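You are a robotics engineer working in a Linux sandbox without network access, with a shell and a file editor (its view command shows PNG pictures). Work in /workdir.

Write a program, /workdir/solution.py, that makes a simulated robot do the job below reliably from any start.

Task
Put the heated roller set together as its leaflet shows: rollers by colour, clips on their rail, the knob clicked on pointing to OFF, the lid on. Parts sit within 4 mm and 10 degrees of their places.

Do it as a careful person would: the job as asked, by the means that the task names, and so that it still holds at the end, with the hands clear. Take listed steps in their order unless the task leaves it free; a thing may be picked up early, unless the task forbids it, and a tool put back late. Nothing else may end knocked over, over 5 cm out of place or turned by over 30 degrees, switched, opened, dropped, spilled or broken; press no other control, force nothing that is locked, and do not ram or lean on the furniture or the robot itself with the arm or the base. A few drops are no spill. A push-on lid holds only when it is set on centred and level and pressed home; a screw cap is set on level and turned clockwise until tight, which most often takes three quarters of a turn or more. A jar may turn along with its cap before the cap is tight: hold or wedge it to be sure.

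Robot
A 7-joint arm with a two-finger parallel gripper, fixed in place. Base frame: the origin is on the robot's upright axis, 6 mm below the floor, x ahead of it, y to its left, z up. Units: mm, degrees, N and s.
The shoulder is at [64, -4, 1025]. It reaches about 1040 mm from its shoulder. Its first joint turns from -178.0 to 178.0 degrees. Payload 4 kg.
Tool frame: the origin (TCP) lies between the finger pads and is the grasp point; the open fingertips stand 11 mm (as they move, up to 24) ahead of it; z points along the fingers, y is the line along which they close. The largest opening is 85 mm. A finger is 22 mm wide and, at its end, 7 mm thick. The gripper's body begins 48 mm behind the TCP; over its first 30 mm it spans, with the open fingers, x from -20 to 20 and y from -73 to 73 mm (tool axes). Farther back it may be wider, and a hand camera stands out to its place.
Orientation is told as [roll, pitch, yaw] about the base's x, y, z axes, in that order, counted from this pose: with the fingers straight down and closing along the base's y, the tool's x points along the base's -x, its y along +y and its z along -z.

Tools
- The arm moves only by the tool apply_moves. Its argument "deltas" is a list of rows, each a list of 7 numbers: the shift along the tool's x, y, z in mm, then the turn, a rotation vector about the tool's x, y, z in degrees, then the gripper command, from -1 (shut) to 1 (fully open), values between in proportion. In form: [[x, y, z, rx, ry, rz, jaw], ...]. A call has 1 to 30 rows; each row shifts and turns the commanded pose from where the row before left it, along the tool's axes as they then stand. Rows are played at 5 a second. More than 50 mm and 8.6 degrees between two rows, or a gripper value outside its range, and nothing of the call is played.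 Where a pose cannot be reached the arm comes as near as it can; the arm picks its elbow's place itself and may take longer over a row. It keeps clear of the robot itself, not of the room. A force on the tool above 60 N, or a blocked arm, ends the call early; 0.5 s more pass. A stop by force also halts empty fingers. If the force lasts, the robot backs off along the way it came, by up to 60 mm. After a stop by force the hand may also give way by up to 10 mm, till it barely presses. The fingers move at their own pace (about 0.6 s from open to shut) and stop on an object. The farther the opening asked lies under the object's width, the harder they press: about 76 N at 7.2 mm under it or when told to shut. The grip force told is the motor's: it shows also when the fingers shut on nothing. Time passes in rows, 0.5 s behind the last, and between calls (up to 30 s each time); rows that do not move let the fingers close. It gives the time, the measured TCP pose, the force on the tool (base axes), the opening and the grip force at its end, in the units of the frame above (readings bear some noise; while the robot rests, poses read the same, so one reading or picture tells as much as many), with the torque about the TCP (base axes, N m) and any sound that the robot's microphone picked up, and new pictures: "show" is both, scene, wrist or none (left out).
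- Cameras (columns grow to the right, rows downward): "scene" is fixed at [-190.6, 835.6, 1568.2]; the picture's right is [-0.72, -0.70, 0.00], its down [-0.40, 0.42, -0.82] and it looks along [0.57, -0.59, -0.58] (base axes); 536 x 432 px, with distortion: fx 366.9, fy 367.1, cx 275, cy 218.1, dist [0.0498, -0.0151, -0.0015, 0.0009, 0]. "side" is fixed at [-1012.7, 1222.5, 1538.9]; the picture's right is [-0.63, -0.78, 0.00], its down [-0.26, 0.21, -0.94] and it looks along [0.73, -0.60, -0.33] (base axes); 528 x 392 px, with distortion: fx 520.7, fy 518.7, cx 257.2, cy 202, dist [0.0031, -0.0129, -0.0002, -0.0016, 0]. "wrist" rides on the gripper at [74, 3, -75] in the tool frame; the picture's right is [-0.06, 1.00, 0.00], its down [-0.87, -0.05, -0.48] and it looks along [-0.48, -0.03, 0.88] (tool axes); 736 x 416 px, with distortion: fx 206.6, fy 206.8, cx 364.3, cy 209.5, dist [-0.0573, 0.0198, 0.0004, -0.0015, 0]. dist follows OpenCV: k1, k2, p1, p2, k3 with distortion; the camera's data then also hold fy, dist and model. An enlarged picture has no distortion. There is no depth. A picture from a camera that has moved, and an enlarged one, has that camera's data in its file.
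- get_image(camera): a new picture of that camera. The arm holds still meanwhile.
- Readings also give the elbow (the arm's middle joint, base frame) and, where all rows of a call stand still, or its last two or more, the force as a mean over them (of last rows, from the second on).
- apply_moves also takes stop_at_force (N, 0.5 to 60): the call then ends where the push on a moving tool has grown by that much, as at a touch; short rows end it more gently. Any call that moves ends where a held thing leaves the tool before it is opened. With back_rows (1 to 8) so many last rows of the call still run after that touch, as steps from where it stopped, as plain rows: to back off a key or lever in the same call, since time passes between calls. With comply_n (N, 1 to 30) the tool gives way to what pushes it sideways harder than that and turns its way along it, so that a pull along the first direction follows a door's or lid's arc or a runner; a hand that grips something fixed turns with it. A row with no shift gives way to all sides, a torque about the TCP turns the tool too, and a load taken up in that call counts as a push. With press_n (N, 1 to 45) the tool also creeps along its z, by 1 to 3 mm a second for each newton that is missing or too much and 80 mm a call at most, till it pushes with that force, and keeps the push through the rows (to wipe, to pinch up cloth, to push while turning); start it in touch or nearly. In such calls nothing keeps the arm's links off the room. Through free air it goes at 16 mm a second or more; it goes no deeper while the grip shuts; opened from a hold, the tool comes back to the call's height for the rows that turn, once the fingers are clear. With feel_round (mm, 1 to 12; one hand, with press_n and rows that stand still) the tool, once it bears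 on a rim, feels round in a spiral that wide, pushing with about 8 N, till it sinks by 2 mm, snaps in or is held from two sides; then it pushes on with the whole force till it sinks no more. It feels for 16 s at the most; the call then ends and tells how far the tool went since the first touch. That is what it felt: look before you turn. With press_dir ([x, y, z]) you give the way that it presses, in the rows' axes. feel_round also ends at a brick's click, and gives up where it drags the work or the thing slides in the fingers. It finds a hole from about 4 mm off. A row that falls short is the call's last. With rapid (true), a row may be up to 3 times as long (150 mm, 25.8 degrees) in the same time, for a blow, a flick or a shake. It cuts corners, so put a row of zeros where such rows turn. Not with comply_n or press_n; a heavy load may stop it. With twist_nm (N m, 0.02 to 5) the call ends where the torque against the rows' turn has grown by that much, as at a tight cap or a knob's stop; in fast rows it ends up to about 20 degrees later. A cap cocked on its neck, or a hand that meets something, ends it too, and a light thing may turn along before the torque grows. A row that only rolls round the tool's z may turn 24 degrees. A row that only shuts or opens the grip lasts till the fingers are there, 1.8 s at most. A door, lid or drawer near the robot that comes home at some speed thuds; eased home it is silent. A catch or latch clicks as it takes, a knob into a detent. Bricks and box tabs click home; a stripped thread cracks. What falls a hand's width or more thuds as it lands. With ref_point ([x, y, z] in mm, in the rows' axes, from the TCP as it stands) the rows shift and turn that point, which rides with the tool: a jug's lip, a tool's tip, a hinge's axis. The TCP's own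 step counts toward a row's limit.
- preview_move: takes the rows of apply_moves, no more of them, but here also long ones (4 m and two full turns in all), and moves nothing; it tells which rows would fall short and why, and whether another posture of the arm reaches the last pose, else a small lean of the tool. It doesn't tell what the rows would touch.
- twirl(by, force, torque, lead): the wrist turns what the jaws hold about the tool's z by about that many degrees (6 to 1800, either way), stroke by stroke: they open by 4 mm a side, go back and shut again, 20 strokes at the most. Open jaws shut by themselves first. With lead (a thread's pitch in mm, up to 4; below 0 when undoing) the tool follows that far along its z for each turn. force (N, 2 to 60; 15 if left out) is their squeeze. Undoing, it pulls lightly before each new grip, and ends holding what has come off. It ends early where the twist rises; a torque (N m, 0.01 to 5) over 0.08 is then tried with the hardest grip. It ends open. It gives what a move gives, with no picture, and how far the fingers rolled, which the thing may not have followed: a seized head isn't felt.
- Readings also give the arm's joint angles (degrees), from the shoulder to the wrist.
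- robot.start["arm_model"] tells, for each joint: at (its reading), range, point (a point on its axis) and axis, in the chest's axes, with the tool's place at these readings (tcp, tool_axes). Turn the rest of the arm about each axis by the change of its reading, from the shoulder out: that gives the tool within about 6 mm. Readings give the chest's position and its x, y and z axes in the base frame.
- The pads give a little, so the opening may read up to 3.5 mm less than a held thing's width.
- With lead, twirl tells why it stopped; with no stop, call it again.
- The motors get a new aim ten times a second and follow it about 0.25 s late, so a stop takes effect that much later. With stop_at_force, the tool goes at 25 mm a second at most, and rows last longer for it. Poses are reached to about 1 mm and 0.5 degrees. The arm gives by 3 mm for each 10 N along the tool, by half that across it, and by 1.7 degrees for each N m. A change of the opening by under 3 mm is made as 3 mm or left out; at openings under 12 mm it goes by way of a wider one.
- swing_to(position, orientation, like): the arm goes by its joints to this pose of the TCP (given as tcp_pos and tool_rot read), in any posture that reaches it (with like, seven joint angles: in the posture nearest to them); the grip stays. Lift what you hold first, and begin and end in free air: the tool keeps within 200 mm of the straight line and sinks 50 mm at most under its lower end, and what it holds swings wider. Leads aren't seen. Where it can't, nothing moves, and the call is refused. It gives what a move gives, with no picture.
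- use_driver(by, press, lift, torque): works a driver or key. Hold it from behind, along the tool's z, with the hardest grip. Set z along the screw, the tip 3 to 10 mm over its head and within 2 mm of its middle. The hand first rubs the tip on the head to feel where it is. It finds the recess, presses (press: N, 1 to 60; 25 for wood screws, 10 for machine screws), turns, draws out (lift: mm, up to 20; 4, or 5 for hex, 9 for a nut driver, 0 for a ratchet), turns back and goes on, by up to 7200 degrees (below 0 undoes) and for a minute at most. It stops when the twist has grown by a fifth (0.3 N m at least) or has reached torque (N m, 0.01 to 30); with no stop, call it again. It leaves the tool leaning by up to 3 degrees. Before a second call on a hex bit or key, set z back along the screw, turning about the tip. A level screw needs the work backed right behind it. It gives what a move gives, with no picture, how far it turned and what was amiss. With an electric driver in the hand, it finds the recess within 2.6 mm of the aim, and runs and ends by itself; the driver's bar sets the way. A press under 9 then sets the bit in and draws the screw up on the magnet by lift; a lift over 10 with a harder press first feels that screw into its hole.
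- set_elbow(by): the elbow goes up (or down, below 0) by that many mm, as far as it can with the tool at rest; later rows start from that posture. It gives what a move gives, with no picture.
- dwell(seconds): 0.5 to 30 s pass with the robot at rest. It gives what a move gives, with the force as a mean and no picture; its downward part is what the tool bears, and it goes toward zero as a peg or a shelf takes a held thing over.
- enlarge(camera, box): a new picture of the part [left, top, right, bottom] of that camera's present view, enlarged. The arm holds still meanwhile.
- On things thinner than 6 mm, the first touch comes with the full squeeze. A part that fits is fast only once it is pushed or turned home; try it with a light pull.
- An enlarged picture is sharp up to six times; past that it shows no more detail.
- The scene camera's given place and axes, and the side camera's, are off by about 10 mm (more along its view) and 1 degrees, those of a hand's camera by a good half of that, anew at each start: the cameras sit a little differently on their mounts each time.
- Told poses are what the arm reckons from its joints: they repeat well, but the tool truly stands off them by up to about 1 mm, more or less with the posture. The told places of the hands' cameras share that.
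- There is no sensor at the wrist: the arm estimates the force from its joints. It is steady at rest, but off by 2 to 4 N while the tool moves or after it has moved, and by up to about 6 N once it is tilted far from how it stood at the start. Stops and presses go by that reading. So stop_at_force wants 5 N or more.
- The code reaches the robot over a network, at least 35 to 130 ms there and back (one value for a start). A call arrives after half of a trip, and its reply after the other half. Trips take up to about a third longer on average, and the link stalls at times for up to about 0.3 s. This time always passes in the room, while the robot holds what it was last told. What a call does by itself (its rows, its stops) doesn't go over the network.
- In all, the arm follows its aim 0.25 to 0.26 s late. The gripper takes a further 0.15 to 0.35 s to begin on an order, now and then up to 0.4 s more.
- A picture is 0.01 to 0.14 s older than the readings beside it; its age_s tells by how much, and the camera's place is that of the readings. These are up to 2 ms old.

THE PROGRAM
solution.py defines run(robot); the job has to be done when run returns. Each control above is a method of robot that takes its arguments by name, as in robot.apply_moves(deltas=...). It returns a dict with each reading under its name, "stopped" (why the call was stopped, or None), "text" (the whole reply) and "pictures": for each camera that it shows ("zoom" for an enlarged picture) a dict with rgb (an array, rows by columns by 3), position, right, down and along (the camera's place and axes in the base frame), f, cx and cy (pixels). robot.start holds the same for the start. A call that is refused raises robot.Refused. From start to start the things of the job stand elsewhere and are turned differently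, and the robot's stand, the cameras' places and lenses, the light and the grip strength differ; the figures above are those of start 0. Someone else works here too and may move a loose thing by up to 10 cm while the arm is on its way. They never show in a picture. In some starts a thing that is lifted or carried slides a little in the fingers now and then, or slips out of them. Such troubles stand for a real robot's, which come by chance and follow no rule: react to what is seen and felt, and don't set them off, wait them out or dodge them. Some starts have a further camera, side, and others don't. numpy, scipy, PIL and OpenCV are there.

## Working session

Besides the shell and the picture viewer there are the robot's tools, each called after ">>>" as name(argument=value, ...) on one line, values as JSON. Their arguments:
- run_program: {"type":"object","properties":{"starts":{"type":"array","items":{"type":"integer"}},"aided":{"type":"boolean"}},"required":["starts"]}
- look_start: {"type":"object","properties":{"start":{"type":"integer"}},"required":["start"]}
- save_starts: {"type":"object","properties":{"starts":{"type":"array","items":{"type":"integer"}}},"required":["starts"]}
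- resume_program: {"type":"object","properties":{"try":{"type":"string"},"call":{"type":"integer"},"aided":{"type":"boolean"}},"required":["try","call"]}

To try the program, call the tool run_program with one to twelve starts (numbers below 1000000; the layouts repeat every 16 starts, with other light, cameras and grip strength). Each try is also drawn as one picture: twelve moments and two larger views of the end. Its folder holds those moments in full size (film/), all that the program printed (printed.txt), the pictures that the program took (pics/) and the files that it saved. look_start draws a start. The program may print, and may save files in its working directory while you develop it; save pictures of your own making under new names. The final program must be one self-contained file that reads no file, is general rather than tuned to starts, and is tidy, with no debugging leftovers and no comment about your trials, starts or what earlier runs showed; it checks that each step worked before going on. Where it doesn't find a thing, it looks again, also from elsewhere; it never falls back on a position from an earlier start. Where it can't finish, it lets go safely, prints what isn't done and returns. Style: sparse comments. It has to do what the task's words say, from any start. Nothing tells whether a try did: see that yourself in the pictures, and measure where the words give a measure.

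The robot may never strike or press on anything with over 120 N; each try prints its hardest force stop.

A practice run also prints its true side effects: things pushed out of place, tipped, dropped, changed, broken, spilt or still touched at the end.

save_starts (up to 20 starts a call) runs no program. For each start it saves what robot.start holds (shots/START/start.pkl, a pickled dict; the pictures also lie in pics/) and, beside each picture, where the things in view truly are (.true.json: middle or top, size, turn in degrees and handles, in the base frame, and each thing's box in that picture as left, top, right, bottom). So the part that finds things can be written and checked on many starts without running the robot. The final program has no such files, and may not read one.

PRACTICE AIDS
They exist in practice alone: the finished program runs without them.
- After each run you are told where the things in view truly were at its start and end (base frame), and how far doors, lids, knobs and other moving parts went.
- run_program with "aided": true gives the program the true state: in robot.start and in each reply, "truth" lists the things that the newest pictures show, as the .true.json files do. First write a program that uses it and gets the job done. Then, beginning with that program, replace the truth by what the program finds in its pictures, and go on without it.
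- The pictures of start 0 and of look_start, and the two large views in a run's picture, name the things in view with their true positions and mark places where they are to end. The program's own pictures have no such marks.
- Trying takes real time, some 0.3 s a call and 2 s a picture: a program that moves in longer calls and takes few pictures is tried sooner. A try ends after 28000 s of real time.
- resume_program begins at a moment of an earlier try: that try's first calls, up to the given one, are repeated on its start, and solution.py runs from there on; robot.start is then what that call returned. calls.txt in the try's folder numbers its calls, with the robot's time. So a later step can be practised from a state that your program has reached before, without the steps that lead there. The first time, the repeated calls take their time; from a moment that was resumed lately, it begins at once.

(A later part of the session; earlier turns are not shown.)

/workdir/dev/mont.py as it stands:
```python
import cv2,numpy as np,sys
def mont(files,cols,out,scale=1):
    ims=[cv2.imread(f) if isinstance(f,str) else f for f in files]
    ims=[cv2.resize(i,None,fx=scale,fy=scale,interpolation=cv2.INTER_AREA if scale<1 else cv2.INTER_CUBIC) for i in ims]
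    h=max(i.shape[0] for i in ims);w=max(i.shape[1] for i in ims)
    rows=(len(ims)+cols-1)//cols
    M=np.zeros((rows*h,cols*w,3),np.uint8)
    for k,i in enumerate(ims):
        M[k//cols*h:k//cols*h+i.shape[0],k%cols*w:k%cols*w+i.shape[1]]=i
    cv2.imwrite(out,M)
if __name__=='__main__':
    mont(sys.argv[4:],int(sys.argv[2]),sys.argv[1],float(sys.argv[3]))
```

```bash
cd /workdir; R=runs/005_start0; grep -v "416, 736" $R/printed.txt | sed -e 's/"joints allow[^"]*"//; s/ T \[[^]]*\]//; s/go \[[^]]*\] ->/go/' | awk '/^    err/{printf "%s\n",$0;next}{printf "%s%s",$0,(/^go/?"":"\n")}' | cut -c1-330 | head -58; python3 dev/mont.py pics/a.png 2 1 $(ls $R/pics/*zoom.png | head -4)
```

```text
go [600.8, 300.8, 849.0] [-0.3, -0.2, -179.9] F [-0.6, -1.3, 0.1] w 85.2 0.0 q [33.3, 51.9, 10.0, 62.0, -9.0, 66.9, -23.3] t 10.0 None []    err [ 0.8  0.8 -1. ] [0.3 0.2 0.1]
raw [0, 0, 0, 0, 0, 0, 1] 1 [600.3, 300.8, 849.4] [-0.3, -0.1, -179.8] [-0.8, -2.0, -0.1] 85.2 0.0 10.9 None ['mean force: [-0.87, -1.98, -0.14]']
raw [0, 0, 0, 0, 0, 0, 1] 1 [600.3, 300.8, 849.5] [-0.3, -0.1, -179.7] [-0.8, -2.0, -0.1] 85.2 0.0 11.7 None ['mean force: [-0.87, -1.98, -0.13]']
raw [0, 0, 0, 0, 0, 0, 1] 1 [600.3, 300.8, 849.4] [-0.3, -0.1, -179.7] [-0.8, -1.9, -0.1] 85.2 0.1 12.6 None ['mean force: [-0.85, -1.98, -0.13]']
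raw [0, 0, 0, 0, 0, 0, 1] 10 [600.3, 300.8, 849.4] [-0.3, -0.1, -179.8] [-0.9, -1.9, -0.1] 85.2 0.0 15.2 None ['mean force: [-0.86, -1.95, -0.13]']
raw [0.3, 0, 0, 0, 0, 0, 1] 1 [600.3, 300.8, 849.4] [-0.3, -0.1, -179.8] [-0.9, -1.9, -0.1] 85.2 0.0 16.0 None []
raw [0.3, 0, 0, 0, 0, 0, 1] 1 [600.3, 300.8, 849.4] [-0.3, -0.1, -179.8] [-0.9, -1.9, -0.1] 85.2 0.0 16.8 None []
raw [0.3, 0, 0, 0, 0, 0, 1] 1 [600.3, 300.8, 849.4] [-0.3, -0.1, -179.7] [-0.9, -1.9, -0.1] 85.2 0.1 17.7 None []
raw [0.3, 0, 0, 0, 0, 0, 1] 1 [601.3, 300.7, 849.7] [-0.3, -0.1, -179.7] [-1.2, -0.9, 0.1] 85.2 0.2 18.5 None []
raw [-0.3, 0, 0, 0, 0, 0, 1] 1 [601.3, 300.7, 849.8] [-0.3, -0.1, -179.7] [-1.2, -0.9, 0.1] 85.2 0.1 19.3 None []
raw [-0.3, 0, 0, 0, 0, 0, 1] 1 [599.9, 301.0, 849.7] [-0.3, -0.1, -179.7] [0.1, -0.5, -0.5] 85.2 0.1 20.2 None []
raw [-0.3, 0, 0, 0, 0, 0, 1] 1 [600.0, 300.9, 849.6] [-0.3, -0.1, -179.7] [0.0, -0.5, -0.5] 85.2 0.1 21.0 None []
raw [-0.3, 0, 0, 0, 0, 0, 1] 1 [600.0, 300.9, 849.5] [-0.3, -0.1, -179.7] [0.0, -0.6, -0.5] 85.2 0.0 21.9 None []
raw [0, 0, 0, 0.3, 0, 0, 1] 1 [600.0, 300.8, 849.6] [-0.3, -0.1, -179.7] [0.1, -0.5, -0.5] 85.2 0.0 22.7 None []
raw [0, 0, 0, 0.3, 0, 0, 1] 1 [600.0, 301.0, 849.8] [-1.1, 0.0, -179.7] [-0.3, -1.0, 0.3] 85.2 0.0 23.5 None []
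raw [0, 0, 20, 0, 0, 0, 0] 1 [600.1, 300.7, 829.9] [-1.0, -0.1, -179.7] [-0.7, -0.2, 1.1] 43.2 0.1 24.9 None []
raw [0, 0, 20, 0, 0, 0, 0] 1 [600.0, 301.4, 810.4] [-1.0, -0.1, -179.7] [-1.4, -3.6, 0.5] 43.2 0.0 25.8 None []
raw [0, 0, 20, 0, 0, 0, 0] 1 [600.4, 301.7, 790.2] [-1.0, -0.1, -179.8] [-1.7, -2.7, 1.8] 43.2 0.0 26.6 None []
raw [0, 0, -20, 0, 0, 0, 0] 4 [600.2, 301.4, 809.9] [-1.0, -0.1, -179.7] [-1.2, -1.9, -1.3] 43.2 0.1 28.0 None ['mean force: [-1.18, -1.86, -0.93]']
raw [0, 0, -20, 0, 0, 0, 0] 4 [599.8, 301.0, 830.2] [-1.0, -0.1, -179.7] [-0.3, -1.8, -0.9] 43.2 0.0 29.5 None ['mean force: [-0.42, -1.85, -0.78]']
raw [0, 0, -20, 0, 0, 0, 0] 4 [599.9, 301.0, 849.6] [-1.0, -0.1, -179.7] [-1.5, -1.0, 0.4] 43.2 0.0 31.0 None ['mean force: [-1.45, -0.91, 0.49]']
go [683.7, 357.1, 766.3] [0.0, -0.3, -141.2] F [-1.1, -2.7, 0.4] w 46.4 0.1 q [30.1, 76.5, 2.6, 22.2, -2.5, 81.7, 9.6] t 32.8 None []    err [ 0.41 -0.87  0.68] [-0.19  0.23 -0.1 ]
go [683.3, 358.9, 766.1] [0.0, 0.3, -141.2] F [-0.7, -2.1, 0.5] w 46.4 0.0 q [30.2, 75.6, 2.5, 24.2, -2.5, 79.9, 9.6] t 33.7 None []    err [0.01 0.93 0.48] [ 0.19 -0.23 -0.1 ]
go [683.1, 357.2, 701.4] [-0.1, 0.2, -141.3] F [-0.7, -1.1, 0.6] w 46.4 0.2 q [30.1, 80.2, 2.4, 25.6, -2.6, 74.1, 9.7] t 35.4 None []    err [-0.19 -0.77 -1.22] [ 0.2  -0.09 -0.2 ]
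go [682.6, 358.1, 702.3] [0.0, -0.3, -140.8] F [-1.2, -0.3, -0.9] w 46.4 0.0 q [30.2, 80.8, 2.4, 23.8, -2.5, 75.7, 10.0] t 36.2 None []    err [-0.69  0.13 -0.32] [-0.19  0.23  0.3 ]
go [684.2, 358.0, 702.7] [0.3, 0.2, -141.2] F [-1.3, -1.7, 0.7] w 30.4 21.3 q [30.3, 80.3, 2.6, 25.1, -2.3, 74.4, 9.6] t 37.6 None ['mean force: [-1.01, -1.55, 0.53]', ]    err [0.91 0.03 0.08] [-0.11 -0.34 -0.1 ]
go [683.1, 358.4, 806.5] [-0.1, 0.0, -141.1] F [-0.8, -2.3, -0.7] w 30.4 21.2 q [30.1, 74.4, 2.3, 19.5, -2.3, 86.1, 9.5] t 39.3 None []    err [-0.19  0.43  0.88] [ 0.08  0.06 -0.  ]
go [580.3, 461.3, 793.3] [0.1, -0.2, -96.7] F [-0.9, -0.7, 0.3] w 30.4 21.3 q [40.6, 68.5, -3.6, 35.7, 3.7, 76.0, 40.5] t 41.3 None []    err [-0.42 -0.43 -0.42] [-0.21 -0.08  0.1 ]
go [581.0, 461.5, 783.8] [-0.3, 0.1, -96.8] F [-0.9, -2.3, 1.1] w 30.4 21.1 q [40.3, 69.2, -3.9, 36.0, 3.5, 74.9, 40.7] t 42.2 None []    err [ 0.28 -0.23  0.08] [0.13 0.29 0.  ]
go [580.9, 461.5, 783.8] [0.1, -0.2, -96.7] F [0.1, -2.0, 0.9] w 30.4 21.4 q [40.6, 69.1, -3.7, 36.1, 3.8, 74.9, 40.4] t 43.0 None []    err [ 0.18 -0.23  0.08] [-0.21 -0.08  0.1 ]
go [581.4, 462.3, 738.4] [0.3, -0.1, -96.7] F [-2.7, -1.6, 6.7] w 30.4 20.8 q [40.6, 72.3, -3.6, 37.5, 4.0, 70.2, 40.3] t 46.0 None []    err [0.68 0.57 3.68] [-0.13 -0.29  0.1 ]
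go [580.2, 461.1, 730.9] [-0.1, 0.2, -96.7] F [-0.9, -2.2, 0.3] w 37.2 0.0 q [40.2, 72.5, -3.9, 38.4, 3.7, 69.1, 40.5] t 47.4 None ['mean force: [-1.2, -1.78, 1.62]', ]    err [-0.52 -0.63 -3.82] [0.21 0.08 0.1 ]
go [581.2, 461.7, 802.2] [-0.1, 0.2, -97.2] F [-1.1, -1.8, -0.5] w 37.2 0.0 q [40.3, 68.0, -4.1, 35.2, 3.7, 76.8, 40.1] t 48.4 None []    err [ 0.48 -0.03  0.48] [ 0.21  0.07 -0.4 ]
go [488.5, 277.3, 817.8] [0.0, -0.1, -156.2] F [-0.5, -0.4, -2.0] w 28.1 0.1 q [38.6, 41.6, 9.5, 91.2, -8.5, 48.0, -1.9] t 50.8 None []    err [0.1  0.17 0.08] [-0.04  0.09 -0.4 ]
go [488.6, 277.1, 727.4] [0.1, -0.3, -155.5] F [-0.6, -1.2, 1.0] w 28.1 0.1 q [37.3, 50.9, 7.5, 93.2, -9.6, 36.9, -0.4] t 52.0 None []    err [ 0.2  -0.03 -0.32] [-0.21  0.23  0.3 ]
go [488.7, 277.3, 692.5] [-0.1, 0.2, -155.5] F [-2.3, -1.7, -1.3] w 28.1 0.1 q [36.7, 54.6, 6.5, 93.6, -10.1, 32.2, 0.1] t 53.5 None []    err [0.3  0.17 0.78] [ 0.17 -0.14  0.3 ]
go [488.7, 277.1, 691.7] [-0.1, 0.2, -156.0] F [-1.5, -1.1, -1.0] w 28.1 0.0 q [36.8, 54.7, 6.6, 93.7, -10.3, 32.1, -0.2] t 54.3 None []    err [ 0.3  -0.03 -0.02] [ 0.17 -0.14 -0.2 ]
go [487.9, 276.4, 691.5] [0.1, -0.3, -156.0] F [-0.3, -1.1, -1.4] w 15.6 20.6 q [36.9, 54.8, 6.8, 93.3, -10.2, 32.8, -0.4] t 55.7 None ['mean force: [-0.49, -1.1, -1.47]', ]    err [-0.5  -0.73 -0.22] [-0.21  0.23 -0.2 ]
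go [488.0, 278.2, 808.0] [0.0, 0.2, -155.5] F [-0.8, -1.2, -0.3] w 15.6 20.9 q [39.0, 42.4, 9.9, 92.0, -9.2, 46.2, -0.9] t 57.4 None []    err [-0.4   1.07  0.28] [ 0.08 -0.18  0.3 ]
go [492.0, 391.1, 794.5] [0.2, -0.1, -141.7] F [0.5, -1.6, 0.5] w 15.6 20.2 q [45.5, 51.3, 6.5, 74.6, -6.0, 54.6, 0.4] t 58.6 None []    err [-0.35 -0.   -0.94] [-0.22 -0.05  0.1 ]
go [492.9, 391.0, 749.7] [0.0, 0.0, -141.9] F [-1.4, -1.2, 0.5] w 15.6 20.7 q [45.0, 55.2, 5.9, 75.8, -6.4, 49.4, 0.6] t 59.6 None []    err [ 0.55 -0.1   0.26] [ 0.   0.  -0.1]
go [492.9, 391.1, 750.2] [0.0, 0.1, -141.8] F [-1.5, -1.3, 0.5] w 15.6 20.1 q [45.1, 55.1, 5.9, 75.9, -6.4, 49.3, 0.6] t 60.5 None []    err [ 0.55 -0.    0.76] [ 0.06 -0.08  0.  ]
go [491.7, 391.1, 729.3] [0.0, 0.0, -141.8] F [-0.2, -1.9, 1.9] w 15.6 20.3 q [45.0, 57.0, 5.6, 76.3, -6.4, 47.0, 0.6] t 62.6 stopped in row 5: the force on the tool changed by as much as was asked; the commanded pose now lies on the row's line, as far along as the tool got [, "stopped in row 5: the force on the tool changed by 
go [491.6, 391.2, 725.3] [0.0, 0.0, -141.8] F [-1.1, -1.8, 0.9] w 20.7 0.0 q [45.0, 57.4, 5.6, 76.3, -6.5, 46.6, 0.6] t 64.1 None ['mean force: [-0.89, -1.81, 0.8]', ]    err [-0.75  0.1  -0.14] [0. 0. 0.]
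go [492.9, 391.1, 806.0] [0.0, 0.1, -141.9] F [-0.9, -0.9, 0.3] w 20.7 0.1 q [45.0, 50.2, 5.9, 74.4, -5.5, 55.5, 0.0] t 65.3 None []    err [ 0.55 -0.    0.56] [ 0.06 -0.08 -0.1 ]
go [561.2, 169.5, 807.6] [0.1, -0.4, 130.0] F [-0.6, -0.8, -0.2] w 38.1 0.1 q [33.7, 46.2, 26.2, 87.8, -24.3, 51.9, -49.2] t 68.5 None []    err [ 0.73 -1.01 -0.31] [0.24 0.33 0.  ]
go [560.8, 170.5, 706.7] [0.2, 0.1, 130.2] F [-0.9, 0.0, 2.4] w 38.1 0.1 q [32.3, 56.1, 23.0, 89.6, -29.5, 40.5, -45.5] t 69.7 None []    err [ 0.33 -0.01 -1.21] [-0.21  0.09  0.2 ]
go [560.1, 171.2, 672.6] [-0.2, 0.1, 129.8] F [-1.8, -2.3, 0.8] w 38.1 0.0 q [31.1, 59.5, 20.9, 89.8, -31.2, 36.4, -44.3] t 71.3 None []    err [-0.37  0.69  0.69] [ 0.05 -0.22 -0.2 ]
go [560.7, 170.7, 672.2] [0.1, 0.1, 129.8] F [-1.5, -1.2, 0.3] w 38.1 0.1 q [31.3, 59.8, 21.2, 89.2, -31.0, 37.0, -44.7] t 72.1 None []    err [0.23 0.19 0.29] [-0.14  0.01 -0.2 ]
go [560.9, 170.2, 672.0] [-0.2, 0.1, 130.3] F [-2.5, -1.1, 1.1] w 23.6 66.5 q [30.9, 59.6, 20.8, 89.7, -31.1, 36.3, -43.9] t 73.6 None ['mean force: [-2.28, -0.96, 0.86]', ]    err [ 0.43 -0.31  0.09] [ 0.05 -0.22  0.3 ]
go [560.2, 171.0, 788.4] [0.3, -0.1, 129.9] F [-1.1, -3.2, -0.9] w 23.6 66.9 q [34.0, 48.0, 26.2, 88.5, -25.4, 49.8, -48.8] t 75.2 None []    err [-0.27  0.49  0.49] [-0.12  0.29 -0.1 ]
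go [471.2, 341.1, 778.3] [0.5, 0.0, -7.9] F [-0.5, -3.0, 0.0] w 23.6 67.2 q [76.6, 89.0, 102.5, 89.3, -89.7, 102.6, -175.2] t 80.4 None ['out of reach, approached as far as the arm can: row 18 (row 18: joint 7 at its end (1 is at the shoulder); short by 7.0 mm and 4.0 degrees)', ]    err [ 17.11 -36.25   1.57] [ 0.47 -0.19 28.4 
go [471.3, 341.1, 778.5] [0.6, 0.0, -7.9] F [-0.5, -3.1, 0.0] w 23.6 67.6 q [76.6, 89.0, 102.5, 89.3, -89.7, 102.5, -175.2] t 81.2 None ['out of reach, approached as far as the arm can: row 1 (row 1: joint 7 at its end (1 is at the shoulder); short by 18.0 mm and 7.0 degrees)', ]    err [ 17.21 -36.25  61.77] [ 0.56 -0.23 28.4 ]
go [471.3, 341.0, 778.5] [0.5, 0.0, -7.9] F [-0.4, -3.1, 0.0] w 23.6 67.0 q [76.6, 89.0, 102.5, 89.3, -89.7, 102.5, -175.2] t 82.0 None ['out of reach, approached as far as the arm can: row 1 (row 1: joint 7 at its end (1 is at the shoulder); short by 18.0 mm and 7.0 degrees)', ]    err [ 17.21 -36.35  61.77] [ 0.47 -0.19 28.4 ]
go [442.3, 354.5, 750.3] [2.3, -0.1, -8.8] F [-1.9, -2.4, -1.2] w 23.6 67.4 q [81.4, 81.5, 87.9, 94.6, -84.0, 87.3, -175.8] t 89.8 None []    err [-11.79 -22.85  53.57] [ 2.11 -0.98 27.5 ]
raw [0, 0, 0, 0, 0, 0, -0.6235294117647059] 8 [442.5, 354.8, 719.2] [2.3, -0.1, -8.8] [-0.1, -1.6, 0.1] 23.6 67.1 92.0 None ['mean force: [-1.13, -1.67, 0.13]']
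raw [0, 0, 0, 0, 0, 0, -0.6235294117647059] 8 [443.5, 356.4, 700.7] [2.6, -0.3, -8.9] [-5.3, -5.3, 23.3] 23.6 66.8 94.3 None ['mean force: [-3.13, -4.25, 13.46]']
raw [0, 0, 0, 0, 0, 0, -0.6235294117647059] 8 [443.6, 356.4, 700.5] [2.8, -0.1, -9.0] [-10.8, -9.9, 38.8] 23.6 67.2 96.5 None ['mean force: [-10.64, -9.64, 37.92]']
```

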